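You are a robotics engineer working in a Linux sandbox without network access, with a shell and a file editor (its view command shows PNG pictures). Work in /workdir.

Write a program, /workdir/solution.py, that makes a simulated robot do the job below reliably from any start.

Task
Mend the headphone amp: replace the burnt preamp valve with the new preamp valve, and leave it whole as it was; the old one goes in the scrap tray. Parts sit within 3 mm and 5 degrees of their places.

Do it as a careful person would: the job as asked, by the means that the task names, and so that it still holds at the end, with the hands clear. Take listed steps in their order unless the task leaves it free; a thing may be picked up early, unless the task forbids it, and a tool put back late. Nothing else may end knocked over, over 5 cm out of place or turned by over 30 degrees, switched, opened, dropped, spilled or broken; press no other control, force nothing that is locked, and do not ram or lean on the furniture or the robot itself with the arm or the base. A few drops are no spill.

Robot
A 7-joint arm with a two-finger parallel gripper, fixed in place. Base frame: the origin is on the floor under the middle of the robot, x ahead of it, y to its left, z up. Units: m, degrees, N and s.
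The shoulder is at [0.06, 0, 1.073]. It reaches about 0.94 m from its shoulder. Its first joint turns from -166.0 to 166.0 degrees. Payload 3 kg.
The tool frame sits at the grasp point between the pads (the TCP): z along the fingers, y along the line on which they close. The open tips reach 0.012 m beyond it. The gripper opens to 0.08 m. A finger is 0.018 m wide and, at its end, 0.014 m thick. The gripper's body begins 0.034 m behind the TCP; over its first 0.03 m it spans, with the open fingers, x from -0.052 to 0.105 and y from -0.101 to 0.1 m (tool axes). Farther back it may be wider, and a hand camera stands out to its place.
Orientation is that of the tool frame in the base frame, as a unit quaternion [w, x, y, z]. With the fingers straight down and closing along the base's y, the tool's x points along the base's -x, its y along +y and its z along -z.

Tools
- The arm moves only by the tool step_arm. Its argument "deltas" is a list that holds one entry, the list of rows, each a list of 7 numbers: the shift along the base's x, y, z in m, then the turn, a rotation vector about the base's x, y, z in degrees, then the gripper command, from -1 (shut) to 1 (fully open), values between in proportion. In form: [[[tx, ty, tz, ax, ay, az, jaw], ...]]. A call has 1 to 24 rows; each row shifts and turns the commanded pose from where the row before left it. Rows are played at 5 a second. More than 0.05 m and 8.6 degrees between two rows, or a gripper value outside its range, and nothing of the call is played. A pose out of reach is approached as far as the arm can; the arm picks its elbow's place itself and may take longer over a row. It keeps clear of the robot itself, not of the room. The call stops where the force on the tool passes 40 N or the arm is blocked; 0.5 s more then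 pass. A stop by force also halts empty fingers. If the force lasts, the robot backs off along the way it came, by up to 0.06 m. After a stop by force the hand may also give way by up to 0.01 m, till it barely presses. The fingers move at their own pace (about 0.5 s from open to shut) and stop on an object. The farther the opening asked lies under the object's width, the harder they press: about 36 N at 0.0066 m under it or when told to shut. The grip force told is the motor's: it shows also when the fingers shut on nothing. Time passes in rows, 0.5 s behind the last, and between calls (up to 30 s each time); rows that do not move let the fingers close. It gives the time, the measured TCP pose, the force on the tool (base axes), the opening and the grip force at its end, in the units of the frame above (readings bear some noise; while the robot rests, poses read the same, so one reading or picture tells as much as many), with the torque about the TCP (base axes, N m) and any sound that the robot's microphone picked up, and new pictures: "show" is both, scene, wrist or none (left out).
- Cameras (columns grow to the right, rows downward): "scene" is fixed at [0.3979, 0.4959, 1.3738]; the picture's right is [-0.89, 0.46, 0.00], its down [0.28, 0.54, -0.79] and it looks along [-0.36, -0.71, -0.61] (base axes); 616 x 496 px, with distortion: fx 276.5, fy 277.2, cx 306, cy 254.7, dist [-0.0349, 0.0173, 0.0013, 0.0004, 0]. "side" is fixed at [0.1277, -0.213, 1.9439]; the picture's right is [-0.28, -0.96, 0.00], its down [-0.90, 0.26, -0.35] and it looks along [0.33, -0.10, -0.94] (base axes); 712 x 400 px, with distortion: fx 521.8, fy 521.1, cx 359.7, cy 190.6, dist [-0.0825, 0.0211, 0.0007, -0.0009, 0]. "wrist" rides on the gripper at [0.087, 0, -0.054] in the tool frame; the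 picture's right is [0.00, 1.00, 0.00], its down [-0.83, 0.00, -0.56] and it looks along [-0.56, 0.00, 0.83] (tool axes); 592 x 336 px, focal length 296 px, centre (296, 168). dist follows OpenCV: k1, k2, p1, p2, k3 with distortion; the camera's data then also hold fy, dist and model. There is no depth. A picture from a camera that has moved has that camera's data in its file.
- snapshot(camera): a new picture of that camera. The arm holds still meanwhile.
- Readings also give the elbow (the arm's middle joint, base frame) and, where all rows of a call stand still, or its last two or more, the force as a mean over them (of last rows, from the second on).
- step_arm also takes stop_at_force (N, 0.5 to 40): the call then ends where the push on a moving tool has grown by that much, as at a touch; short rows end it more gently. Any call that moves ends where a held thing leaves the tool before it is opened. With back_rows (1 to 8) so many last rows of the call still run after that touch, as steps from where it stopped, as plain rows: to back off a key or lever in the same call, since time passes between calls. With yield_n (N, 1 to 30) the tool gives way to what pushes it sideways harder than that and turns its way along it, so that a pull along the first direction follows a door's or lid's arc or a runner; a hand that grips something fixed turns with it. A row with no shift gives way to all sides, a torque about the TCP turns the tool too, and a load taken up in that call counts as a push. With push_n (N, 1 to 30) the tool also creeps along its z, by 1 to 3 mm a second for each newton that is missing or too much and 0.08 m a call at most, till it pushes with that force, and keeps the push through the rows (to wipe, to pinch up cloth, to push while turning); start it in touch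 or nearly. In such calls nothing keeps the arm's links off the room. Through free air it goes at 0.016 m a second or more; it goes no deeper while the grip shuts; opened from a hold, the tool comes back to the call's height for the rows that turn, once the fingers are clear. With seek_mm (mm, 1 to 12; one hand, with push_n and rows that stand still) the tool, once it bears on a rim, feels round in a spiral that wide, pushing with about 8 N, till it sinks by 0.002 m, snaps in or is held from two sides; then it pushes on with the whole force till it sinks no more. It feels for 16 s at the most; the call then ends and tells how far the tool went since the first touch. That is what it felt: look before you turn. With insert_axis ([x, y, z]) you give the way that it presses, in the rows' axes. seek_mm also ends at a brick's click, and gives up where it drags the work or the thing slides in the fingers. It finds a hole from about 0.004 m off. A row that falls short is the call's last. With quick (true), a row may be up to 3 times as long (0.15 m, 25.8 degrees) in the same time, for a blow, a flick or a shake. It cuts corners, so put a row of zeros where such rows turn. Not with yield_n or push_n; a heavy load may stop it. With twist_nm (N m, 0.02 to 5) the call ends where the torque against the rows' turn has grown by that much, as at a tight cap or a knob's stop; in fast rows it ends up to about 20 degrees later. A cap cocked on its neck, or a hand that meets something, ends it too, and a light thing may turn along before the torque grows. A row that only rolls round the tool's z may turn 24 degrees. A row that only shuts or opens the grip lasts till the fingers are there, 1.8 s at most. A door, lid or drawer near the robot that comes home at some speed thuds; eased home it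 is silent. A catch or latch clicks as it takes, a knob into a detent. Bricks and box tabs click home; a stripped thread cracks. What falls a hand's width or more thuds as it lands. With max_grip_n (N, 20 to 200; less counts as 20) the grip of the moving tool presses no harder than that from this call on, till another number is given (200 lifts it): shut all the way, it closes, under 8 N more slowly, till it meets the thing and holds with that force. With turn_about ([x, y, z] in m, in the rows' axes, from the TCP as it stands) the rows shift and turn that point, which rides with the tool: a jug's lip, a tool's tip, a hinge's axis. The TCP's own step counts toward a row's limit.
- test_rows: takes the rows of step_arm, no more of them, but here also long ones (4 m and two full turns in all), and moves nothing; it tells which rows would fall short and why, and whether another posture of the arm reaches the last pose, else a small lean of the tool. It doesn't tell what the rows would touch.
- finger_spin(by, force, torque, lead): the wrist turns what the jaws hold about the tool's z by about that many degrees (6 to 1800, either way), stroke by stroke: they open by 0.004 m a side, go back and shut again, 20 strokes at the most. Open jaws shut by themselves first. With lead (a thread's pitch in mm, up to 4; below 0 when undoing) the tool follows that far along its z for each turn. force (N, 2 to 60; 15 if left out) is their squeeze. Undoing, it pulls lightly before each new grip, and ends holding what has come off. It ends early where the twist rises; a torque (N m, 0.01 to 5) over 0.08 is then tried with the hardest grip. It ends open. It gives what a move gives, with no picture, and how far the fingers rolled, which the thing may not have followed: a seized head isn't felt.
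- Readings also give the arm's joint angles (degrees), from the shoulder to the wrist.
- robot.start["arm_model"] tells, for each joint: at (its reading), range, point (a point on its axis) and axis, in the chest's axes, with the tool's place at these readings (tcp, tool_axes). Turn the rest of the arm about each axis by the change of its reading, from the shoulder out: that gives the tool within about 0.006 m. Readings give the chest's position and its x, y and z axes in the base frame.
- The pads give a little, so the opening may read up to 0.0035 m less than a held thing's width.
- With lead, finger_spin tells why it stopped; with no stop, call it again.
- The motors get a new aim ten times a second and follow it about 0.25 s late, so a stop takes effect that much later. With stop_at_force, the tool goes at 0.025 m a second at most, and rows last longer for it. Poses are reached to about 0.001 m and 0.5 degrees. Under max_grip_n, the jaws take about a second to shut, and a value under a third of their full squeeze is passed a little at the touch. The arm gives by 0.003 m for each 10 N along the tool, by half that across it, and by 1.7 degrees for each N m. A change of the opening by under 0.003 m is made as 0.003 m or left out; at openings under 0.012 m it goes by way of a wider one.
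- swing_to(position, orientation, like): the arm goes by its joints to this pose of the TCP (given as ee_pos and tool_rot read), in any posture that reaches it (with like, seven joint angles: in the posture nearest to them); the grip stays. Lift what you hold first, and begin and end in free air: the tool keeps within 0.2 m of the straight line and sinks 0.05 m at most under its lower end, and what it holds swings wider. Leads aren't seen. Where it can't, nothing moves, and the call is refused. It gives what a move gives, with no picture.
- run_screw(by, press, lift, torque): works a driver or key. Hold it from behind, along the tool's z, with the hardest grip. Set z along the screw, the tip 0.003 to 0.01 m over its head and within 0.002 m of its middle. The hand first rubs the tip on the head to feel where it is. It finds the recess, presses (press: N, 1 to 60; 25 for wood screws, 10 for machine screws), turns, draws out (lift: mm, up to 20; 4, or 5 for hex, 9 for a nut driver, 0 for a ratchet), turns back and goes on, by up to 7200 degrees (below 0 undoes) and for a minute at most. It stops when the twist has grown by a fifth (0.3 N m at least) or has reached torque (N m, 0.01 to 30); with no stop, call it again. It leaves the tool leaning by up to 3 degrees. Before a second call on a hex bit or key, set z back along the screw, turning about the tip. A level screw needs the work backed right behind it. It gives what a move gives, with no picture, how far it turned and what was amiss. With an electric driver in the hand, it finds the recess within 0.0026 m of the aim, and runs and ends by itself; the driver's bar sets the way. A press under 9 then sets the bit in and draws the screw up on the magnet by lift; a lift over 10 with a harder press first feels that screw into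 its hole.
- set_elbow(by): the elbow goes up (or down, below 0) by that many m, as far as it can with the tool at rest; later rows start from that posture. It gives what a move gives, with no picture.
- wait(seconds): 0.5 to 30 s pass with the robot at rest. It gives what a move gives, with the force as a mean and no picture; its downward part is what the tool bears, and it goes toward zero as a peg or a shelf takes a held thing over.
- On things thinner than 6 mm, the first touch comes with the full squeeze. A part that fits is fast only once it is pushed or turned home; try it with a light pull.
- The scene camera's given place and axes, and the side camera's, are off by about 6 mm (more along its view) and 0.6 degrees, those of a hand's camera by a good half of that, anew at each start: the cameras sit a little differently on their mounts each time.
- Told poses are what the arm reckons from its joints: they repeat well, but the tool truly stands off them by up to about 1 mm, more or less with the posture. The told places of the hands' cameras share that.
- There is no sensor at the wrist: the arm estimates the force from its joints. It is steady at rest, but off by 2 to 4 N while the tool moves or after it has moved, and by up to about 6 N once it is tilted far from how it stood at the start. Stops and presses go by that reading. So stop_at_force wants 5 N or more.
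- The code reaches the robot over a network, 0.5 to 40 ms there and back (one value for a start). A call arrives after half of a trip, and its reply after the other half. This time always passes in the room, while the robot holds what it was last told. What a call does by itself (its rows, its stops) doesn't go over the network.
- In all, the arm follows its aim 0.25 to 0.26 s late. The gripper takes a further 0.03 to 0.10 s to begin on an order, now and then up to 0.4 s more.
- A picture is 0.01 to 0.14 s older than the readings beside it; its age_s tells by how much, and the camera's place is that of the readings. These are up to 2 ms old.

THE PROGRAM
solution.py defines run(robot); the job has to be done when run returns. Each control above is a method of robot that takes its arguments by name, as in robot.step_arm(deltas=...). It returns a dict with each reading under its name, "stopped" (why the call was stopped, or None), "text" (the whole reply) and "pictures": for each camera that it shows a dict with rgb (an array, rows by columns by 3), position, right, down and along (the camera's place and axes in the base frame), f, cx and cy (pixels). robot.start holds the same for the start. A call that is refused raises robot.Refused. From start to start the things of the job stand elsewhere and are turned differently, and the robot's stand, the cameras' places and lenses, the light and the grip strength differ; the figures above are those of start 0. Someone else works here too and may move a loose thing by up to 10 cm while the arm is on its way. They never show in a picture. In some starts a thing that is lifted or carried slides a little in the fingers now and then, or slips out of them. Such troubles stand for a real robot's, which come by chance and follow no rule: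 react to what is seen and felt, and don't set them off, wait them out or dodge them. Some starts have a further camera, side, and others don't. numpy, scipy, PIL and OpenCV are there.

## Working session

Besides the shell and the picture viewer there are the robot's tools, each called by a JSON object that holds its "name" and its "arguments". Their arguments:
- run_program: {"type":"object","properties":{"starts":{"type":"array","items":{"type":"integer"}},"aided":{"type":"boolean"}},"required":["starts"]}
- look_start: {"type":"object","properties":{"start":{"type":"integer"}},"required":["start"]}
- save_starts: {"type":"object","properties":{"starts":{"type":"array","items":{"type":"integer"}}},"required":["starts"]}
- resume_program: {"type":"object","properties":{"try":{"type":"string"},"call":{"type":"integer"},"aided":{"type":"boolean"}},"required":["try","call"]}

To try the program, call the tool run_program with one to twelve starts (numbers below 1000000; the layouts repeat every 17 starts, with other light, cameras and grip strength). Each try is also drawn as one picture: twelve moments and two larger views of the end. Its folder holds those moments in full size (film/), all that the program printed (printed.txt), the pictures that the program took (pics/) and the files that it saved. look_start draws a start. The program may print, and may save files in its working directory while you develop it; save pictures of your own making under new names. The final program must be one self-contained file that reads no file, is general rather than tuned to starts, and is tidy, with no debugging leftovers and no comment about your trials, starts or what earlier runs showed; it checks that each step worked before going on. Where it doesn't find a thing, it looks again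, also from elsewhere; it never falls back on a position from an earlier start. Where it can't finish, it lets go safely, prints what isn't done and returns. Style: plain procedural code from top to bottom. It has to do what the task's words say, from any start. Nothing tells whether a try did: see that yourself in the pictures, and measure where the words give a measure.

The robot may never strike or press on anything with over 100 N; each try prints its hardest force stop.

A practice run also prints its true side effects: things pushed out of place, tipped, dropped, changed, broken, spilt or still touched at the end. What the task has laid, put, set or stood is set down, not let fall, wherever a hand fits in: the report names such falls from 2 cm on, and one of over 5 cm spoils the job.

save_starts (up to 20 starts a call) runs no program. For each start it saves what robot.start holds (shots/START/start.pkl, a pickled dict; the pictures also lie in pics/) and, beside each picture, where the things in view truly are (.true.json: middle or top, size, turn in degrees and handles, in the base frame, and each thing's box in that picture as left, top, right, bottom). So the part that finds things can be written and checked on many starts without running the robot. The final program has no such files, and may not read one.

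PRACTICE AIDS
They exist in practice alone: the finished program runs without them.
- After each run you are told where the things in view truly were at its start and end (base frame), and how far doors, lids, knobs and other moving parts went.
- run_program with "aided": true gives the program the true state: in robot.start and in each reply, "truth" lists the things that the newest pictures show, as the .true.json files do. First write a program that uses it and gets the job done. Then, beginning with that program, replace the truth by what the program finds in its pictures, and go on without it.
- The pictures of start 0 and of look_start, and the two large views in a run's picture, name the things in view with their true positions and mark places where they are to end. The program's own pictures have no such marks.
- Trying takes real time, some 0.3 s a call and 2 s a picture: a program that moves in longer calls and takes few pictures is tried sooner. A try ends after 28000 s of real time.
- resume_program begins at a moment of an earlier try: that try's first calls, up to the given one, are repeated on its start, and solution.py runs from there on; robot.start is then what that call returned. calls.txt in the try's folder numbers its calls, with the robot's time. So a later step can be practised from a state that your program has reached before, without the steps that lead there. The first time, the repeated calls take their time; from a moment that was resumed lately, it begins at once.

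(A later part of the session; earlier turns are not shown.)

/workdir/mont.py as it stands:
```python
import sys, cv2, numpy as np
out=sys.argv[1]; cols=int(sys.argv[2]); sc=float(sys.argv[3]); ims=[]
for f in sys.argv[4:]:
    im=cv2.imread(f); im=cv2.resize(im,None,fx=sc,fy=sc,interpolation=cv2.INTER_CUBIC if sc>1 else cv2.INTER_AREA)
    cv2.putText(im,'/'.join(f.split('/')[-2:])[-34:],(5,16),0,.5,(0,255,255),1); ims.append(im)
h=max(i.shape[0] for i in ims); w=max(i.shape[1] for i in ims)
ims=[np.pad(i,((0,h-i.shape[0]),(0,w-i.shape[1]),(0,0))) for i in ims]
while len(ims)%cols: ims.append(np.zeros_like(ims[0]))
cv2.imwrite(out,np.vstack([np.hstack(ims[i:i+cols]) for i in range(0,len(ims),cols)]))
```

```bash
cd /workdir; D=runs/003_start3; cut -c1-210 $D/printed.txt | head -42;  python3 mont.py tmp/a.png 3 1 $D/g_*.png $D/s_*.png $D/v_*.png
```

```text
at handle t 5.9 p [0.4499, -0.4981, 0.8925] q [-0.002, 0.783, 0.622, 0.0] F [-0.9, -0.9, 4.7] T [0.2, 0.02, -0.03] gap 0.04 gf 0.1 J [-36.8, 28.2, -16.3, 108.2, 10.7, 45.2, 44.2] stop None
gripped t 7.6 p [0.4509, -0.4983, 0.8945] q [0.0, 0.782, 0.623, 0.0] F [-0.1, 0.5, 5.9] T [0.01, -0.07, -0.03] gap 0.0119 gf 28.4 J [-36.7, 28.1, -16.3, 108.2, 10.7, 45.2, 44.1] stop None
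lift t 8.3 p [0.4504, -0.4983, 0.8945] q [0.001, 0.783, 0.623, 0.0] F [1.3, -1.0, 7.1] T [0.11, -0.15, -0.14] gap 0.0119 gf 27.7 J [-36.8, 28.0, -16.2, 108.4, 10.8, 45.0, 44.1] stop None
lift t 9.1 p [0.4497, -0.4978, 0.8944] q [0.001, 0.782, 0.623, 0.0] F [0.8, -2.7, 1.5] T [0.06, -0.21, -0.03] gap 0.0119 gf 28.3 J [-36.8, 27.9, -16.3, 108.6, 10.7, 45.0, 44.0] stop None
lift t 9.8 p [0.4489, -0.4978, 0.8994] q [0.0, 0.782, 0.624, 0.002] F [0.8, -0.8, -3.2] T [0.05, -0.23, -0.01] gap 0.0119 gf 28.1 J [-36.8, 27.3, -16.3, 108.6, 10.8, 45.6, 43.7] stop None
lift t 10.5 p [0.4495, -0.4976, 0.9112] q [-0.003, 0.786, 0.618, 0.0] F [-1.6, 0.2, -2.9] T [-0.05, -0.06, -0.16] gap 0.0119 gf 27.4 J [-36.3, 26.4, -16.9, 108.0, 10.1, 47.4, 45.1] stop None
lift t 11.2 p [0.4502, -0.4985, 0.9299] q [0.002, 0.783, 0.622, 0.0] F [-1.3, -0.4, -2.4] T [0.04, 0.03, -0.15] gap 0.0119 gf 27.7 J [-36.1, 24.6, -17.2, 107.8, 9.5, 48.8, 44.9] stop None
lifted t 12.1 p [0.4494, -0.4977, 1.0008] q [-0.001, 0.78, 0.626, -0.001] F [-1.0, -1.8, -3.4] T [0.24, 0.06, -0.03] gap 0.0119 gf 27.7 J [-35.0, 19.1, -18.6, 104.6, 7.1, 57.5, 46.0] stop None
stopped stopped in row 1: the force on the tool changed by as much as was asked; the commanded pose now lies on the row's line, as far along as the tool got
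guard down t 16.9 p [0.3304, -0.2797, 0.8446] q [0.002, 0.783, 0.622, 0.001] F [-1.2, -1.3, -0.1] T [0.19, -0.04, -0.03] gap 0.0119 gf 28.2 J [-30.5, 2.2, -15.1, 158.3, 1.7, 19.4, 55.9] stop stopped in row 1: t
s t 24.4 p [0.443, -0.4966, 0.9059] q [-0.036, 0.113, 0.993, 0.005] F [-0.3, 0.2, 1.5] T [0.1, 0.09, -0.02] gap 0.0799 gf 0.1 J [-45.8, 26.5, -6.5, 106.6, 0.4, 50.3, -39.1] stop None
s t 25.8 p [0.4041, -0.487, 0.8943] q [0.179, 0.111, 0.977, -0.02] F [-1.8, -4.2, 1.2] T [0.49, 0.09, -0.08] gap 0.0799 gf 0.1 J [-62.3, 18.8, 7.4, 126.6, 31.6, 22.3, -70.7] stop None
s t 27.5 p [0.4337, -0.4715, 0.8998] q [0.082, 0.485, 0.87, -0.045] F [-1.6, -1.0, 0.1] T [0.1, -0.02, -0.13] gap 0.0799 gf 0.0 J [-34.6, 19.8, -16.6, 124.1, 9.2, 26.5, 0.7] stop None
s t 29.2 p [0.4563, -0.4736, 0.9216] q [0.001, 0.783, 0.623, 0.003] F [-0.9, -0.3, 0.0] T [-0.01, 0.0, -0.08] gap 0.0799 gf 0.0 J [-27.4, 24.1, -24.2, 111.5, 13.7, 47.1, 43.9] stop None
s t 33.2 p [0.422, -0.5149, 0.9015] q [0.089, -0.277, 0.956, 0.023] F [-1.2, 0.4, 0.1] T [0.15, 0.03, -0.1] gap 0.0799 gf 0.2 J [-59.7, 25.8, 3.1, 109.5, 13.2, 45.1, -98.7] stop None
s t 35.0 p [0.4442, -0.5223, 0.9212] q [0.001, -0.623, 0.783, 0.002] F [-1.2, -0.1, 0.3] T [0.09, -0.02, -0.05] gap 0.0799 gf 0.1 J [-58.7, 27.1, 5.5, 103.9, -3.2, 49.4, -128.7] stop None
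at shield t 41.9 p [0.4486, -0.5053, 0.9405] q [-0.001, 0.99, 0.138, 0.0] F [-0.2, -0.2, 0.1] T [0.11, 0.03, -0.17] gap 0.0518 gf 0.0 J [-112.5, 92.9, 101.1, 100.3, -90.9, 101.5, -208.6] stop None
gripped t 43.8 p [0.4486, -0.5053, 0.9405] q [-0.001, 0.99, 0.138, 0.0] F [-0.3, -0.2, 0.1] T [0.11, 0.03, -0.17] gap 0.0 gf 21.2 J [-112.5, 92.9, 101.1, 100.3, -90.9, 101.5, -208.6] stop None
lift t 44.5 p [0.4486, -0.5053, 0.9405] q [-0.001, 0.99, 0.138, 0.0] F [-0.2, -0.2, 0.1] T [0.12, 0.03, -0.17] gap 0.0 gf 21.0 J [-112.5, 92.9, 101.1, 100.3, -90.9, 101.5, -208.6] stop None
lift t 45.2 p [0.4486, -0.5053, 0.9405] q [-0.001, 0.99, 0.138, 0.0] F [-0.3, -0.2, 0.1] T [0.11, 0.03, -0.16] gap 0.0 gf 20.7 J [-112.5, 92.9, 101.1, 100.3, -90.9, 101.5, -208.6] stop None
lift t 46.0 p [0.4486, -0.5053, 0.9405] q [-0.001, 0.99, 0.138, 0.0] F [-0.2, -0.2, 0.1] T [0.1, 0.03, -0.17] gap 0.0 gf 21.0 J [-112.5, 92.9, 101.1, 100.3, -90.9, 101.5, -208.6] stop None
lift t 46.7 p [0.4486, -0.5053, 0.9405] q [-0.001, 0.99, 0.138, 0.0] F [-0.3, -0.2, 0.1] T [0.11, 0.02, -0.16] gap 0.0 gf 21.0 J [-112.5, 92.9, 101.1, 100.3, -90.9, 101.5, -208.6] stop None
lift t 47.4 p [0.4486, -0.5053, 0.9405] q [-0.001, 0.99, 0.138, 0.0] F [-0.2, -0.2, 0.1] T [0.11, 0.03, -0.17] gap 0.0 gf 20.6 J [-112.5, 92.9, 101.1, 100.3, -90.9, 101.5, -208.6] stop None
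lifted t 48.1 p [0.4486, -0.5053, 0.9405] q [-0.001, 0.99, 0.138, 0.0] F [-0.2, -0.2, 0.1] T [0.11, 0.03, -0.16] gap 0.0 gf 21.4 J [-112.5, 92.9, 101.1, 100.3, -90.9, 101.5, -208.6] stop None
shield down t 50.3 p [0.4486, -0.5053, 0.9405] q [-0.001, 0.99, 0.138, 0.0] F [-0.3, -0.2, 0.1] T [0.12, 0.02, -0.17] gap 0.0 gf 21.5 J [-112.5, 92.9, 101.1, 100.3, -90.9, 101.5, -208.6] stop None
v t 54.0 p [0.4486, -0.5053, 0.9405] q [-0.001, 0.99, 0.138, 0.0] F [-0.2, -0.2, 0.0] T [0.11, 0.03, -0.16] gap 0.0799 gf 0.0 J [-112.5, 92.9, 101.1, 100.3, -90.9, 101.5, -208.6] stop None
v t 54.7 p [0.4486, -0.5053, 0.9405] q [-0.001, 0.99, 0.138, 0.0] F [-0.2, -0.2, 0.1] T [0.11, 0.03, -0.17] gap 0.0799 gf 0.1 J [-112.5, 92.9, 101.1, 100.3, -90.9, 101.5, -208.6] stop None
v t 55.5 p [0.4486, -0.5053, 0.9405] q [-0.001, 0.99, 0.138, 0.0] F [-0.2, -0.2, 0.0] T [0.1, 0.03, -0.16] gap 0.0799 gf 0.1 J [-112.5, 92.9, 101.1, 100.3, -90.9, 101.5, -208.6] stop None
v t 60.2 p [0.4299, -0.5115, 0.9021] q [0.092, -0.277, 0.956, 0.025] F [-1.5, -2.5, 1.2] T [0.4, 0.06, -0.02] gap 0.0799 gf 0.1 J [-120.6, 81.9, 87.4, 103.8, -74.4, 78.4, -50.6] stop None
at valve t 67.1 p [0.4501, -0.4979, 0.8377] q [-0.001, 0.783, 0.622, -0.001] F [-1.3, 0.5, 0.9] T [-0.03, -0.05, -0.08] gap 0.0478 gf 0.1 J [-110.5, 69.9, 72.5, 103.1, -73.1, 69.5, 89.3] stop None
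gripped t 68.8 p [0.4502, -0.4978, 0.8376] q [-0.001, 0.783, 0.622, -0.001] F [-1.3, 0.4, 1.0] T [-0.03, -0.05, -0.08] gap 0.0305 gf 28.0 J [-110.5, 69.9, 72.4, 103.1, -73.1, 69.5, 89.3] stop None
lift t 69.5 p [0.4496, -0.4985, 0.8393] q [-0.001, 0.783, 0.622, -0.001] F [0.0, 1.0, 0.2] T [0.1, -0.02, -0.1] gap 0.0305 gf 27.9 J [-110.9, 70.6, 73.2, 103.0, -73.8, 70.2, 89.4] stop None
lift t 70.2 p [0.4505, -0.4977, 0.8402] q [-0.001, 0.783, 0.622, -0.001] F [-1.1, 0.5, -0.3] T [0.01, -0.04, -0.13] gap 0.0305 gf 28.5 J [-110.8, 70.5, 73.3, 103.1, -73.7, 70.3, 89.5] stop None
lift t 71.0 p [0.4494, -0.4983, 0.8423] q [0.003, 0.783, 0.622, 0.0] F [-0.7, 0.6, -1.1] T [0.02, 0.07, -0.08] gap 0.0305 gf 28.4 J [-111.2, 70.3, 73.4, 103.5, -73.9, 69.9, 89.5] stop None
lift t 71.7 p [0.4504, -0.4975, 0.8448] q [-0.003, 0.783, 0.623, 0.003] F [-1.0, 0.7, -1.0] T [0.09, -0.07, -0.06] gap 0.0305 gf 28.0 J [-111.1, 70.3, 73.7, 103.1, -72.9, 70.5, 89.1] stop None
lift t 72.4 p [0.4498, -0.4979, 0.85] q [0.004, 0.781, 0.625, -0.004] F [-0.9, 0.9, -0.9] T [0.09, -0.01, -0.21] gap 0.0305 gf 27.8 J [-111.3, 69.4, 73.9, 103.7, -73.3, 70.3, 89.3] stop None
lift t 73.1 p [0.4496, -0.4983, 0.8597] q [-0.002, 0.784, 0.621, 0.001] F [-0.5, 1.4, -0.8] T [-0.06, 0.12, -0.22] gap 0.0305 gf 28.1 J [-111.5, 68.8, 74.6, 103.3, -71.7, 71.3, 89.0] stop None
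lifted t 74.2 p [0.4502, -0.4978, 0.9501] q [-0.002, 0.781, 0.624, 0.001] F [-0.6, 0.2, -0.1] T [-0.03, 0.04, -0.14] gap 0.0305 gf 28.6 J [-113.9, 63.9, 82.7, 102.2, -65.4, 78.3, 86.8] stop None
k t 77.2 p [0.4331, -0.4948, 0.9125] q [-0.037, 0.114, 0.993, 0.006] F [1.2, 0.0, 0.4] T [0.02, 0.16, -0.05] gap 0.0305 gf 27.9 J [-114.4, 72.2, 84.6, 102.8, -73.6, 85.4, -0.7] stop None
k t 78.5 p [0.389, -0.4826, 0.8956] q [0.18, 0.11, 0.977, -0.023] F [-1.8, -3.3, 0.8] T [0.47, 0.01, 0.01] gap 0.0305 gf 27.7 J [-136.7, 81.9, 84.9, 123.6, -86.0, 60.4, -0.9] stop None
k t 80.2 p [0.425, -0.4601, 0.9045] q [0.082, 0.482, 0.871, -0.042] F [-1.9, -2.2, 0.5] T [0.32, 0.05, -0.08] gap 0.0305 gf 27.7 J [-125.5, 72.0, 85.4, 120.4, -85.0, 70.4, 53.0] stop None
k t 83.2 p [0.4107, -0.5213, 0.9046] q [0.092, -0.27, 0.958, 0.025] F [-1.7, -0.8, 1.2] T [0.14, 0.01, -0.01] gap 0.0305 gf 27.6 J [-122.9, 83.0, 88.5, 104.2, -75.0, 79.8, -51.5] stop None
```

View /workdir/tmp/a.png

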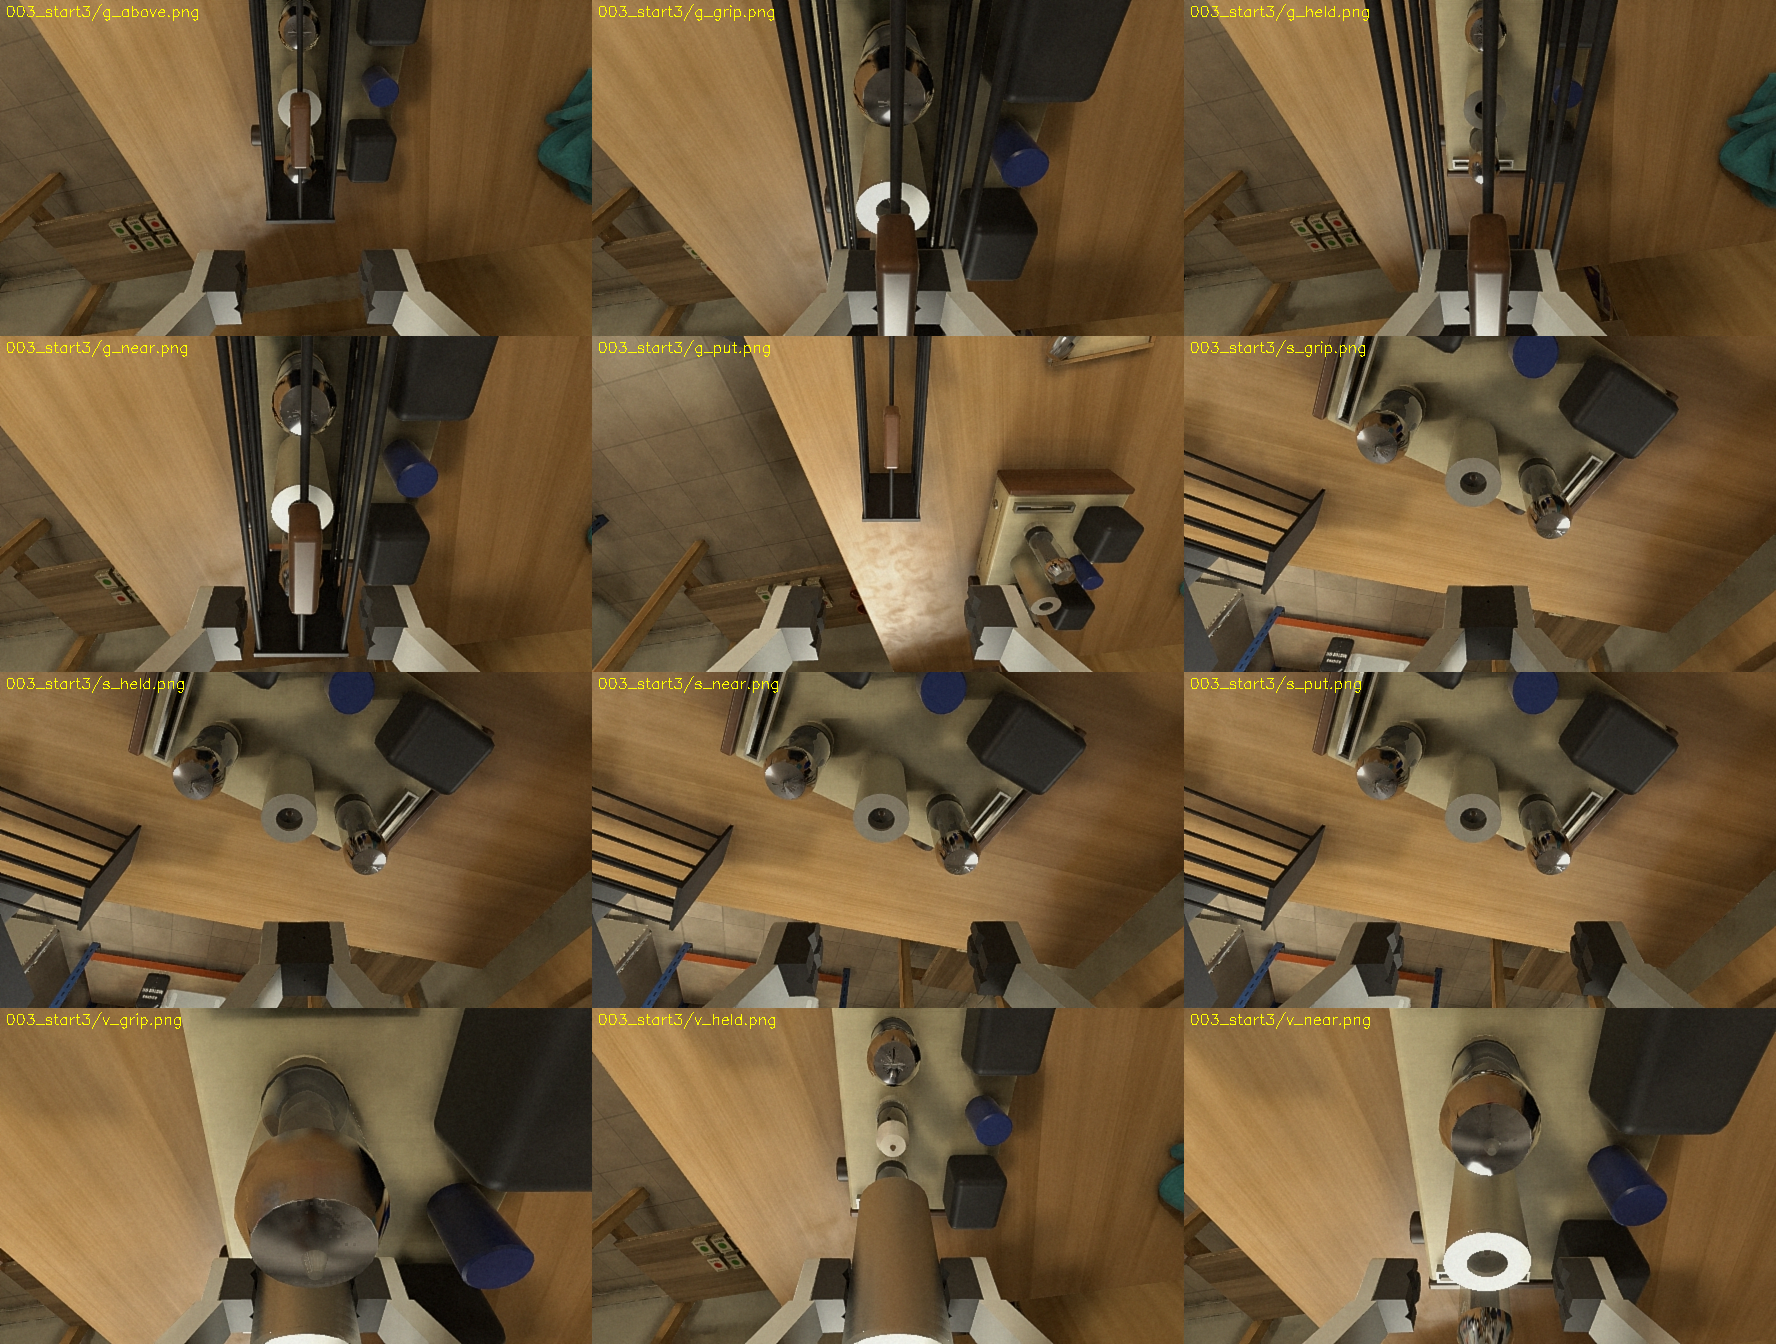

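```bash
cd /workdir; cat > ortho.py <<'E'
import pickle,numpy as np,cv2
def proj(pic,P):
    d=P-np.array(pic['position']); z=d@np.array(pic['along']); x=d@np.array(pic['right'])/z; y=d@np.array(pic['down'])/z
    if pic.get('dist') is not None:
        k1,k2,p1,p2,k3=pic['dist']; r2=x*x+y*y; f=1+k1*r2+k2*r2*r2+k3*r2**3
        x,y=x*f+2*p1*x*y+p2*(r2+2*x*x),y*f+p1*(r2+2*y*y)+2*p2*x*y
    return np.stack([pic['f']*x+pic['cx'],pic.get('fy',pic['f'])*y+pic['cy']],-1),z
if __name__=='__main__':
    ims=[]
    for s in range(17):
        st=pickle.load(open(f'shots/{s}/start.pkl','rb')); pic=st['pictures']['side']
        xs=np.arange(1.3,-0.1,-0.006); ys=np.arange(0.95,-1.0,-0.006); X,Y=np.meshgrid(xs,ys,indexing='ij')
        uv,z=proj(pic,np.stack([X,Y,X*0+0.74],-1))
        im=cv2.remap(pic['rgb'][...,::-1].copy(),uv[...,0].astype('f4'),uv[...,1].astype('f4'),cv2.INTER_LINEAR)
        c=(int(0.95/.006),int(1.24/.006)); cv2.circle(im,c,3,(0,255,0),-1)
        for r in (.4,.6,.8): cv2.circle(im,c,int(r/.006),(0,255,0),1)
        cv2.putText(im,str(s),(5,20),0,.7,(0,255,255),2); ims.append(im)
    ims+= [ims[0]*0]*3
    cv2.imwrite('tmp/a.png',np.vstack([np.hstack(ims[i*5:i*5+5]) for i in range(4)]))
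E
python3 ortho.py
```

```text
(no output)
```

View /workdir/tmp/a.png

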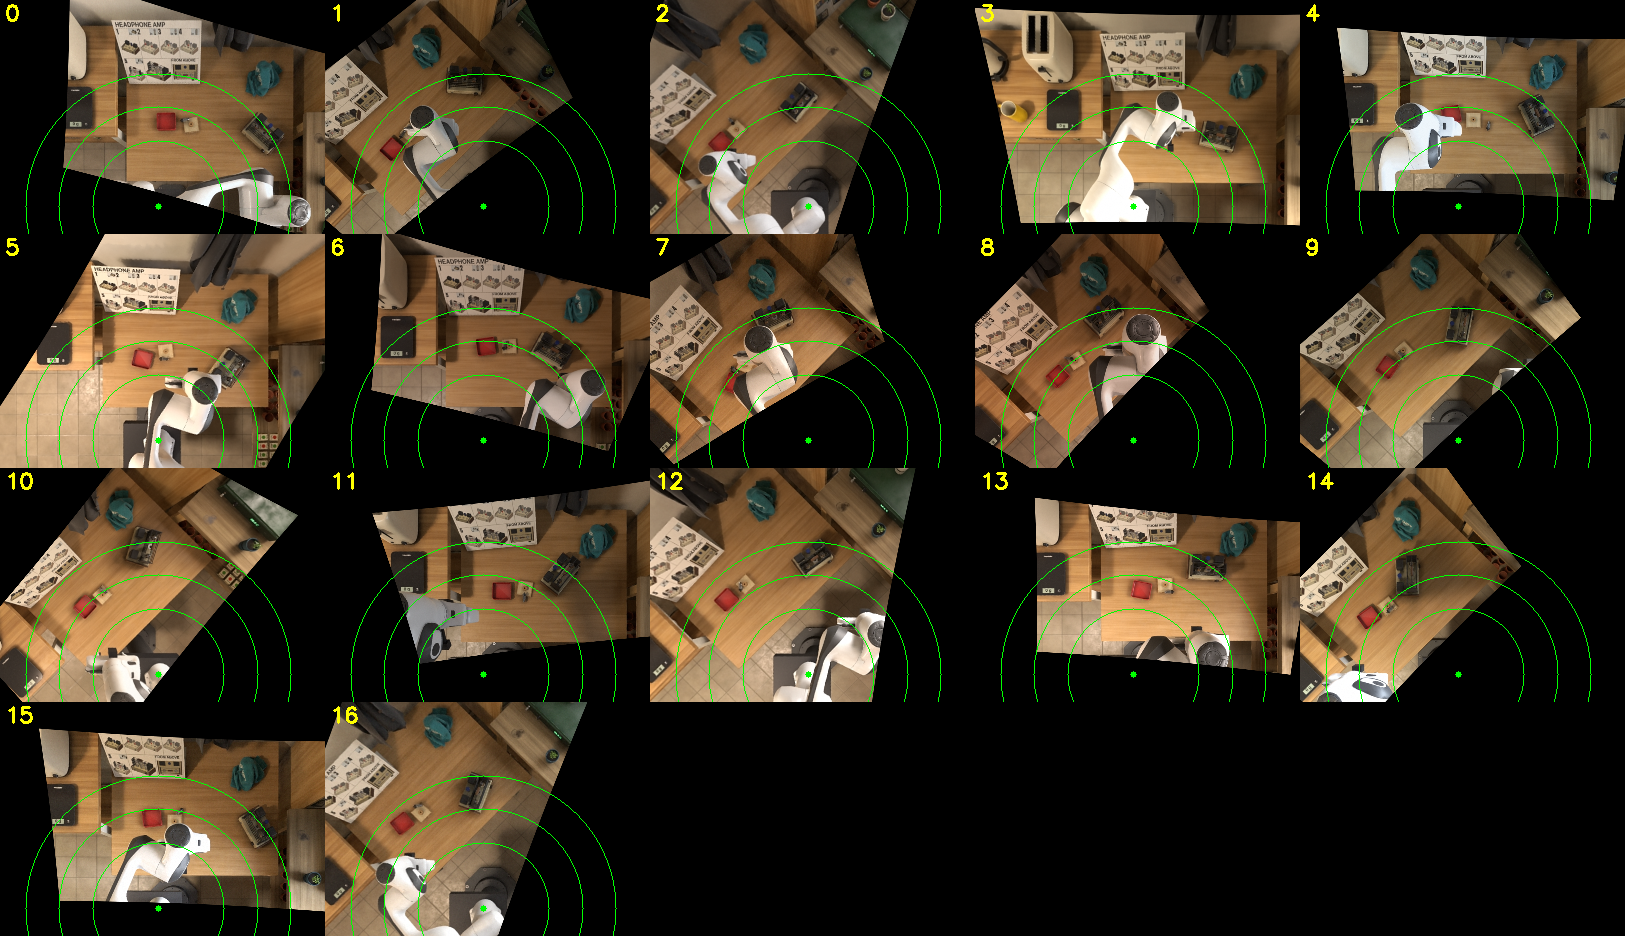

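```bash
cd /workdir; cat > lib1.py <<'E'
import numpy as np, cv2, pickle, json
from scipy.spatial.transform import Rotation as Rot
np.set_printoptions(precision=4, suppress=True, linewidth=160)
CAM_T=np.array([0.0866,0,-0.0536]); CAM_ALONG=np.array([-0.5622,0,0.827])
S={}
def quat2R(q): return Rot.from_quat([q[1],q[2],q[3],q[0]]).as_matrix()
def unit(v): v=np.array(v,float); return v/np.linalg.norm(v)
def Rz(d): return Rot.from_euler('z',d,degrees=True).as_matrix()
def rv(axis,d): return Rot.from_rotvec(unit(axis)*np.radians(d)).as_matrix()
def down(yaw): return Rz(yaw)@np.diag([-1.,1,-1])
def init(robot):
    S['robot']=robot; note(robot.start); S['jaw']=float(np.clip(robot.start['finger_gap']/0.04-1,-1,1)); S['cp']=S['p'].copy(); S['cR']=S['R'].copy()
    S['arm']={k:np.array(v) for k,v in robot.start['arm_model'].items()}; S['chest']=np.array(robot.start['chest position'])
def note(r):
    S['r']=r; S['p']=np.array(r['ee_pos']); S['R']=quat2R(r['tool_rot']); S['q']=np.array(r['joint angles']); return r
def fk(q):
    a=S['arm']; R=np.eye(3); t=S['chest'].copy(); ax=[]; pt=[]
    for i in range(7):
        ax.append(R@a['axis'][i]); pt.append(R@a['point'][i]+t)
        Ri=cv2.Rodrigues(unit(a['axis'][i])*np.radians(q[i]-a['at'][i]))[0]
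        t=t+R@(a['point'][i]-Ri@a['point'][i]); R=R@Ri
    return R@a['tcp']+t, R@a['tool_axes'].T, np.array(ax), np.array(pt)
def ik(p,R,q):
    q=np.array(q,float)
    for it in range(60):
        p0,R0,ax,pt=fk(q); e=np.r_[p-p0,0.3*Rot.from_matrix(R@R0.T).as_rotvec()]
        J=np.vstack([np.cross(ax,p0-pt).T,0.3*ax.T]); Ji=J.T@np.linalg.inv(J@J.T+1e-4*np.eye(6))
        pull=np.zeros(7); pull[2]=-0.3*np.radians(q[2])*(it<30)
        dq=Ji@e+(np.eye(7)-Ji@J)@pull; q+=np.degrees(dq*min(1,0.4/np.abs(dq).max()))
        if np.abs(dq).max()<1e-3: break
    return q,np.linalg.norm(e)
def posture(p,R):
    rg=S['arm']['range']; az=np.degrees(np.arctan2(p[1],p[0]-0.06)); q=np.array([az,20,0,115,0,45,0.])
    R0=fk(q)[1]; w=Rot.from_matrix(R0.T@R).as_quat(); q[6]=np.degrees(2*np.arctan2(w[2],w[3]))
    q,e=ik(p,R,q); q[6]=(q[6]-rg[6].mean()+180)%360-180+rg[6].mean()
    return q,(min((q-rg[:,0]).min(),(rg[:,1]-q).min()) if e<2e-3 else -99)
def play(rows,**kw):
    for i in range(0,len(rows),24):
        part=np.array(rows[i:i+24]); r=note(S['robot'].step_arm(deltas=[part.tolist()],**kw))
        for row in part: S['cp']=S['cp']+row[:3]; S['cR']=Rot.from_rotvec(row[3:6],degrees=True).as_matrix()@S['cR']
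        if r['stopped'] or np.linalg.norm(S['cp']-S['p'])>0.004 or 'push_n' in kw:
            print('  resync',r['stopped'],S['cp']-S['p']); S['cp']=S['p'].copy(); S['cR']=S['R'].copy(); break
    return r
def move(p,R=None,jaw=None,step=0.04,turn=7.0,**kw):
    p=np.array(p,float)
    if R is None: R=S['cR']
    if jaw is not None: S['jaw']=jaw
    w=Rot.from_matrix(R@S['cR'].T).as_rotvec(degrees=True); d=p-S['cp']
    if np.linalg.norm(w)>25:
        q1,m=posture(p,R); q0=posture(S['cp'],S['cR'])[0]
        if m<5: print('  poor margin',m,q1)
        Rs=[S['cR']]+[fk(q0+(q1-q0)*t)[1] for t in np.linspace(0,1,7)[1:-1]]+[R]
    else: Rs=[S['cR'],R]
    rows=[]
    for a,b in zip(Rs,Rs[1:]):
        w=Rot.from_matrix(b@a.T).as_rotvec(degrees=True); dd=d/(len(Rs)-1)
        n=int(max(1,np.ceil(np.linalg.norm(dd)/step),np.ceil(np.linalg.norm(w)/turn)))
        rows+=[[*dd/n,*w/n,S['jaw']]]*n
    return play(rows,**kw)
def grip(gap,n=3,**kw):
    S['jaw']=float(np.clip(gap/0.04-1,-1,1))
    return play([[0,0,0,0,0,0,S['jaw']]]*n,**kw)
def show(tag):
    r=S['r']; print(tag,'t',r['t'],'p',r['ee_pos'],'err',np.round((S['p']-S['cp'])*1000,1),'F',r['force'],'T',r['ft_torque'],'gap',r['finger_gap'],'gf',r['gripper_force'],'J',np.round(S['q']).astype(int),r.get('sound',''))
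def snap(name,cam='wrist'):
    r=S['robot'].snapshot(camera=cam)
    pic=r['pictures'][cam]
    cv2.imwrite(name+'.png',pic['rgb'][...,::-1])
    pickle.dump(dict(pic=pic,truth=r.get('truth'),p=S['p'],R=S['R'],cp=S['cp'],cR=S['cR'],q=S['q'],gap=S['r']['finger_gap']),open(name+'.pkl','wb'))
    return r
def look_pose(target,dist,az,el):
    a=np.array([np.cos(np.radians(az))*np.cos(np.radians(el)),np.sin(np.radians(az))*np.cos(np.radians(el)),-np.sin(np.radians(el))])
    R0=down(az); R=rv(R0[:,1],el-55.8)@R0
    return np.array(target)-dist*a-R@CAM_T,R
def thing(truth,name): return [t for t in truth if t['name']==name]
def views(tag,c,lst):
    for i,(az,el,d) in enumerate(lst):
        p,R=look_pose(c,d,az,el); move(p,R); grip(S['jaw']*.04+.04,1); snap(f'{tag}{i}')
E
cat lib1.py > solution.py; cat >> solution.py <<'E'
def run(robot):
    init(robot)
    T=robot.start['truth']
    amp=thing(T,'valve guard')[0]; c=np.array(amp['centre']); yaw=amp['yaw']
    P=lambda z,c=c: np.array([c[0],c[1],z])
    R=down(yaw)
    move(P(1.0),R,jaw=1.0)
    views('a',P(0.84),[(yaw,56,.25),(yaw+45,56,.25),(yaw+90,56,.25),(yaw+135,56,.25),(yaw+180,56,.25),(yaw+225,56,.25),(yaw+270,56,.25),(yaw+90,80,.25),(yaw+90,30,.25)])
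    move(P(1.0),R,jaw=-0.1); move(P(0.897),R); show('at handle')
    grip(0.0,5,max_grip_n=60); show('gripped'); snap('g_grip')
    move(P(1.0),R); show('lifted'); snap('g_held'); 
    g=np.array([0.36,-0.28]); move(P(1.0,g),R); move(P(0.86,g),R); r=move(P(0.83,g),R,stop_at_force=6); show('guard down'); print(r['text']); print(r.keys())
    grip(0.035); move(P(1.0,g),R); grip(.08)
    views('gt',P(0.79,g),[(yaw,56,.25),(yaw+60,56,.25),(yaw+120,56,.25),(yaw+180,56,.25),(yaw+270,56,.25)])
    move(P(1.0),R,jaw=1)
    views('s',P(0.81),[(yaw,56,.22),(yaw+45,56,.22),(yaw+90,56,.22),(yaw+135,56,.22),(yaw+180,56,.22),(yaw+225,56,.22),(yaw+270,56,.22),(yaw+90,80,.22),(yaw+90,30,.22)])
    R=down(yaw+45)
    move(P(0.95),R,jaw=0.2); move(P(0.88),R); snap('s_near'); move(P(0.845),R,stop_at_force=10); show('at shield')
    grip(0.0,5,max_grip_n=40); show('gripped'); snap('s_grip')
    for z in (0.847,0.853,0.88): move(P(z),R); show('lift')
    move(P(0.95),R); show('lifted'); snap('s_held')
    s=np.array([0.63,-0.36]); move(P(0.95,s),R); move(P(0.81,s),R); snap('s_held2'); move(P(0.78,s),R,stop_at_force=6); show('shield down')
    grip(0.06); move(P(0.90,s),R); grip(.08); views('st',P(0.77,s),[(yaw+45,56,.18),(yaw+135,56,.18),(yaw+90,35,.18)])
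    move(P(0.97),R,jaw=1)
    views('v',P(0.82),[(yaw+90,60,.17),(yaw+90,25,.17),(yaw+45,45,.17),(yaw+135,45,.17)])
    move(P(0.95),R,jaw=0.0); move(P(0.87),R); snap('v_near'); move(P(0.837),R,stop_at_force=10); show('at valve'); snap('v_at')
    grip(0.0,5,max_grip_n=40); show('gripped'); snap('v_grip')
    for z in (0.838,0.839,0.840,0.842,0.845,0.85,0.86): move(P(z),R); show('lift')
    snap('v_low'); move(P(0.95),R); show('lifted'); snap('v_held')
    views('k',P(0.80),[(yaw+90,60,.22),(yaw+90,35,.2),(yaw+45,45,.2),(yaw+135,45,.2)])
E
```

```text
(no output)
```

{"name": "run_program", "arguments": {"starts": [3], "aided": true}}

```text
start 3: the program ran to its end; ended at 197 s after 155 calls; force stops 0; side effects: headamp burnt is still touched; picture: runs/004_start3/film.png
truly, at the start (base frame, m): headphone amp middle [0.47, -0.503, 0.786], turned -103.0 degrees; valve shield middle [0.45, -0.498, 0.823], turned -103.0 degrees; valve guard middle [0.45, -0.498, 0.845], turned -103.0 degrees; power valve middle [0.462, -0.447, 0.829], turned -103.0 degrees; power valve middle [0.439, -0.549, 0.829], turned -103.0 degrees; new preamp valve middle [0.5, -0.252, 0.758], turned -43.0 degrees; burnt preamp valve middle [0.45, -0.498, 0.821], turned -103.0 degrees; scrap tray inside top [0.553, -0.12, 0.744], turned -91.0 degrees; valve board middle [0.535, -0.239, 0.749], turned -92.0 degrees; scrap tray middle [0.553, -0.12, 0.752], turned -91.0 degrees
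truly, at the end (base frame, m): headphone amp middle [0.47, -0.503, 0.786], turned -103.0 degrees; valve shield middle [0.63, -0.358, 0.773], turned -102.0 degrees; valve guard middle [0.36, -0.28, 0.795], turned -103.0 degrees; power valve middle [0.462, -0.447, 0.829], turned -103.0 degrees; power valve middle [0.439, -0.549, 0.829], turned -103.0 degrees; new preamp valve middle [0.5, -0.252, 0.758], turned -43.0 degrees; burnt preamp valve middle [0.414, -0.521, 0.889], turned -13.0 degrees; scrap tray inside top [0.553, -0.12, 0.744], turned -91.0 degrees; valve board middle [0.535, -0.239, 0.749], turned -92.0 degrees; teal band t-shirt middle [0.813, -0.671, 0.772], its own corners (two of the hem, then the upper outer ends) [[0.734, -0.675, 0.741], [0.806, -0.667, 0.741], [0.862, -0.769, 0.741], [0.758, -0.594, 0.741]], the middle of its top edge [0.897, -0.693, 0.745], 21% lying open
-0.8] T [0.11, 0.01, -0.03] gap 0.0305 gf 27.6 J [-41  33 -12 108  10  40   0] 
lift t 127.6 p [0.4484, -0.4993, 0.85] err [-1.6 -1.3 -3. ] F [-0.7, -0.5, -1.8] T [0.11, 0.05, -0.16] gap 0.0305 gf 28.3 J [-41  32 -12 108  10  40   0] 
lift t 128.3 p [0.449, -0.4994, 0.8774] err [-1.  -1.4 -2.6] F [-0.8, 0.5, -1.0] T [-0.05, 0.11, -0.21] gap 0.0305 gf 28.0 J [-40  29 -13 109   9  43   0] 
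lifted t 129.2 p [0.4484, -0.4989, 0.9472] err [-1.6 -0.9 -2.8] F [-0.7, 0.0, -0.3] T [0.07, -0.1, -0.13] gap 0.0305 gf 27.9 J [-39  23 -14 107   7  51   2] 
  resync None [0.0014 0.0022 0.0032]
  resync stopped in row 1: the force on the tool changed by as much as was asked; the commanded pose now lies on the row's line, as far along as the tool got [-0.0001 -0.0011 -0.0122]
shield down t 133.9 p [0.6301, -0.3589, 0.7922] err [0. 0. 0.] F [-0.1, -0.7, 1.4] T [0.14, 0.02, -0.1] gap 0.0305 gf 28.2 J [-25  44  -8  97   8  39  20] 
at valve t 173.0 p [0.4512, -0.4994, 0.8367] err [ 1.2 -1.4 -0.3] F [-0.5, -0.1, 2.3] T [-0.01, 0.17, -0.06] gap 0.0397 gf 0.1 J [-42  34 -10 108   8  40   1] 
gripped t 174.7 p [0.4513, -0.4993, 0.8368] err [ 1.3 -1.3 -0.2] F [-0.3, -0.2, 2.8] T [0.0, 0.15, -0.07] gap 0.0192 gf 27.4 J [-42  34 -10 108   8  40   1] 
lift t 176.2 p [0.4513, -0.4993, 0.8368] err [ 1.3 -1.3 -1.2] F [0.0, -0.9, -1.6] T [-0.03, 0.12, -0.06] gap 0.0192 gf 28.6 J [-42  34 -10 108   8  40   1] 
lift t 176.9 p [0.4513, -0.4993, 0.8369] err [ 1.3 -1.3 -2.1] F [0.2, -0.9, -4.6] T [-0.03, 0.13, -0.07] gap 0.0192 gf 27.9 J [-42  34 -10 108   8  40   1] 
lift t 177.6 p [0.4512, -0.4994, 0.8382] err [ 1.2 -1.4 -1.8] F [0.0, -0.9, -5.6] T [0.02, 0.12, -0.13] gap 0.0192 gf 27.8 J [-42  34 -11 108   8  40   1] 
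lift t 178.4 p [0.4512, -0.4992, 0.8398] err [ 1.2 -1.2 -2.2] F [-0.5, -0.3, -7.3] T [0.06, 0.15, -0.19] gap 0.0192 gf 27.8 J [-42  34 -11 108   8  40   1] 
lift t 179.8 p [0.4513, -0.4993, 0.8449] err [ 1.3 -1.3 -0.1] F [-2.2, -0.1, 2.7] T [0.15, -0.01, -0.23] gap 0.0192 gf 28.2 J [-42  33 -11 108   8  40   1] 
lift t 180.5 p [0.4512, -0.4993, 0.8488] err [ 1.2 -1.3 -1.2] F [-1.9, -0.5, -0.6] T [0.08, -0.09, -0.26] gap 0.0192 gf 28.0 J [-42  33 -11 108   8  41   1] 
lift t 181.3 p [0.4512, -0.499, 0.8595] err [ 1.2 -1.  -0.5] F [-1.7, -1.0, -1.7] T [0.23, -0.07, -0.14] gap 0.0192 gf 28.4 J [-41  31 -11 108   8  42   1] 
lifted t 182.4 p [0.4507, -0.499, 0.9492] err [ 0.7 -1.  -0.8] F [-0.5, 1.0, -0.4] T [-0.04, 0.09, -0.2] gap 0.0192 gf 28.6 J [-40  23 -13 106   6  52   2]
```

```bash
cd /workdir; D=$(ls -d runs/*|tail -1); cut -c1-200 $D/printed.txt | head -40;  python3 mont.py tmp/a.png 3 1 $D/s_grip.png $D/s_held2.png $D/st2.png $D/v1.png $D/v_near.png $D/v_grip.png $D/v_low.png $D/k1.png $D/k2.png
```

```text
  poor margin -7.1782687496387325 [ -49.1248   25.9908    0.0199   94.0213    0.1229   59.8275 -216.1783]
at handle t 44.6 p [0.4491, -0.4986, 0.898] err [-0.9 -0.6  1. ] F [-2.1, -1.2, 1.1] T [0.12, -0.23, -0.08] gap 0.0362 gf 0.1 J [-42  27 -11 109   7  45  47] 
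gripped t 46.5 p [0.449, -0.4984, 0.8977] err [-1.  -0.4  0.7] F [-1.2, -0.8, 0.3] T [0.05, -0.13, -0.05] gap 0.0119 gf 27.9 J [-42  27 -11 109   6  45  47] 
lifted t 47.7 p [0.4487, -0.4978, 0.9999] err [-1.3  0.2 -0.1] F [-1.0, -0.8, -4.0] T [0.07, -0.03, -0.12] gap 0.0119 gf 28.0 J [-41  18 -12 105   4  57  48] 
  resync stopped in row 1: the force on the tool changed by as much as was asked; the commanded pose now lies on the row's line, as far along as the tool got [ 0.0003  0.0004 -0.0179]
guard down t 52.1 p [0.3597, -0.2804, 0.8479] err [0. 0. 0.] F [0.5, -0.1, -1.4] T [0.12, 0.0, -0.08] gap 0.0119 gf 28.2 J [-35   4  -7 154   1  21  59] 
t: 52.1
ee_pos: [0.3597, -0.2804, 0.8479]
tool_rot: [0.001, 0.782, 0.623, -0.001]
force: [0.5, -0.1, -1.4]
ft_torque: [0.12, 0.0, -0.08]
finger_gap: 0.0119
gripper_force: 28.2
joint angles: [-35.4, 4.2, -7.4, 154.4, 0.9, 21.3, 59.3]
elbow: [0.1388, -0.0691, 1.382]
joints allow a turn about the tool's z of: [60.0, -270.0]
chest position: [-0.0001, -0.0, 1.0729]
chest axes: [[1.0, 0.0, 0.0], [0.0, 1.0, 0.0], [0.0, 0.0, 1.0]]
stopped in row 1: the force on the tool changed by as much as was asked; the commanded pose now lies on the row's line, as far along as the tool got
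dict_keys(['stopped', 'text', 't', 'ee_pos', 'tool_rot', 'force', 'ft_torque', 'finger_gap', 'gripper_force', 'joint angles', 'elbow', "joints allow a turn about the tool's z of", 'chest position', 'c
  poor margin 2.18654300269543 [ -39.7131   -3.9005    0.016   144.372     0.1408   39.3511 -206.8135]
  poor margin -8.052958751629319 [ -49.9865   27.4497    0.0276  100.3237    0.1325   52.0679 -217.053 ]
at shield t 124.4 p [0.4488, -0.4997, 0.8422] err [-1.2 -1.7 -2.8] F [-0.5, -0.7, 0.2] T [0.06, -0.02, 0.06] gap 0.0481 gf 0.1 J [-41  33 -12 108  10  40   0] 
gripped t 126.1 p [0.449, -0.4994, 0.8423] err [-1.  -1.4 -2.7] F [-0.5, -0.6, 0.1] T [0.07, -0.01, 0.03] gap 0.0305 gf 27.9 J [-41  33 -12 108  10  40   0] 
lift t 126.9 p [0.4489, -0.4994, 0.8442] err [-1.1 -1.4 -2.8] F [-0.8, -0.6, -0.8] T [0.11, 0.01, -0.03] gap 0.0305 gf 27.6 J [-41  33 -12 108  10  40   0] 
lift t 127.6 p [0.4484, -0.4993, 0.85] err [-1.6 -1.3 -3. ] F [-0.7, -0.5, -1.8] T [0.11, 0.05, -0.16] gap 0.0305 gf 28.3 J [-41  32 -12 108  10  40   0] 
lift t 128.3 p [0.449, -0.4994, 0.8774] err [-1.  -1.4 -2.6] F [-0.8, 0.5, -1.0] T [-0.05, 0.11, -0.21] gap 0.0305 gf 28.0 J [-40  29 -13 109   9  43   0] 
lifted t 129.2 p [0.4484, -0.4989, 0.9472] err [-1.6 -0.9 -2.8] F [-0.7, 0.0, -0.3] T [0.07, -0.1, -0.13] gap 0.0305 gf 27.9 J [-39  23 -14 107   7  51   2] 
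  resync None [0.0014 0.0022 0.0032]
  resync stopped in row 1: the force on the tool changed by as much as was asked; the commanded pose now lies on the row's line, as far along as the tool got [-0.0001 -0.0011 -0.0122]
shield down t 133.9 p [0.6301, -0.3589, 0.7922] err [0. 0. 0.] F [-0.1, -0.7, 1.4] T [0.14, 0.02, -0.1] gap 0.0305 gf 28.2 J [-25  44  -8  97   8  39  20] 
at valve t 173.0 p [0.4512, -0.4994, 0.8367] err [ 1.2 -1.4 -0.3] F [-0.5, -0.1, 2.3] T [-0.01, 0.17, -0.06] gap 0.0397 gf 0.1 J [-42  34 -10 108   8  40   1] 
gripped t 174.7 p [0.4513, -0.4993, 0.8368] err [ 1.3 -1.3 -0.2] F [-0.3, -0.2, 2.8] T [0.0, 0.15, -0.07] gap 0.0192 gf 27.4 J [-42  34 -10 108   8  40   1] 
lift t 176.2 p [0.4513, -0.4993, 0.8368] err [ 1.3 -1.3 -1.2] F [0.0, -0.9, -1.6] T [-0.03, 0.12, -0.06] gap 0.0192 gf 28.6 J [-42  34 -10 108   8  40   1] 
lift t 176.9 p [0.4513, -0.4993, 0.8369] err [ 1.3 -1.3 -2.1] F [0.2, -0.9, -4.6] T [-0.03, 0.13, -0.07] gap 0.0192 gf 27.9 J [-42  34 -10 108   8  40   1] 
lift t 177.6 p [0.4512, -0.4994, 0.8382] err [ 1.2 -1.4 -1.8] F [0.0, -0.9, -5.6] T [0.02, 0.12, -0.13] gap 0.0192 gf 27.8 J [-42  34 -11 108   8  40   1] 
lift t 178.4 p [0.4512, -0.4992, 0.8398] err [ 1.2 -1.2 -2.2] F [-0.5, -0.3, -7.3] T [0.06, 0.15, -0.19] gap 0.0192 gf 27.8 J [-42  34 -11 108   8  40   1] 
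lift t 179.8 p [0.4513, -0.4993, 0.8449] err [ 1.3 -1.3 -0.1] F [-2.2, -0.1, 2.7] T [0.15, -0.01, -0.23] gap 0.0192 gf 28.2 J [-42  33 -11 108   8  40   1] 
lift t 180.5 p [0.4512, -0.4993, 0.8488] err [ 1.2 -1.3 -1.2] F [-1.9, -0.5, -0.6] T [0.08, -0.09, -0.26] gap 0.0192 gf 28.0 J [-42  33 -11 108   8  41   1] 
lift t 181.3 p [0.4512, -0.499, 0.8595] err [ 1.2 -1.  -0.5] F [-1.7, -1.0, -1.7] T [0.23, -0.07, -0.14] gap 0.0192 gf 28.4 J [-41  31 -11 108   8  42   1] 
```

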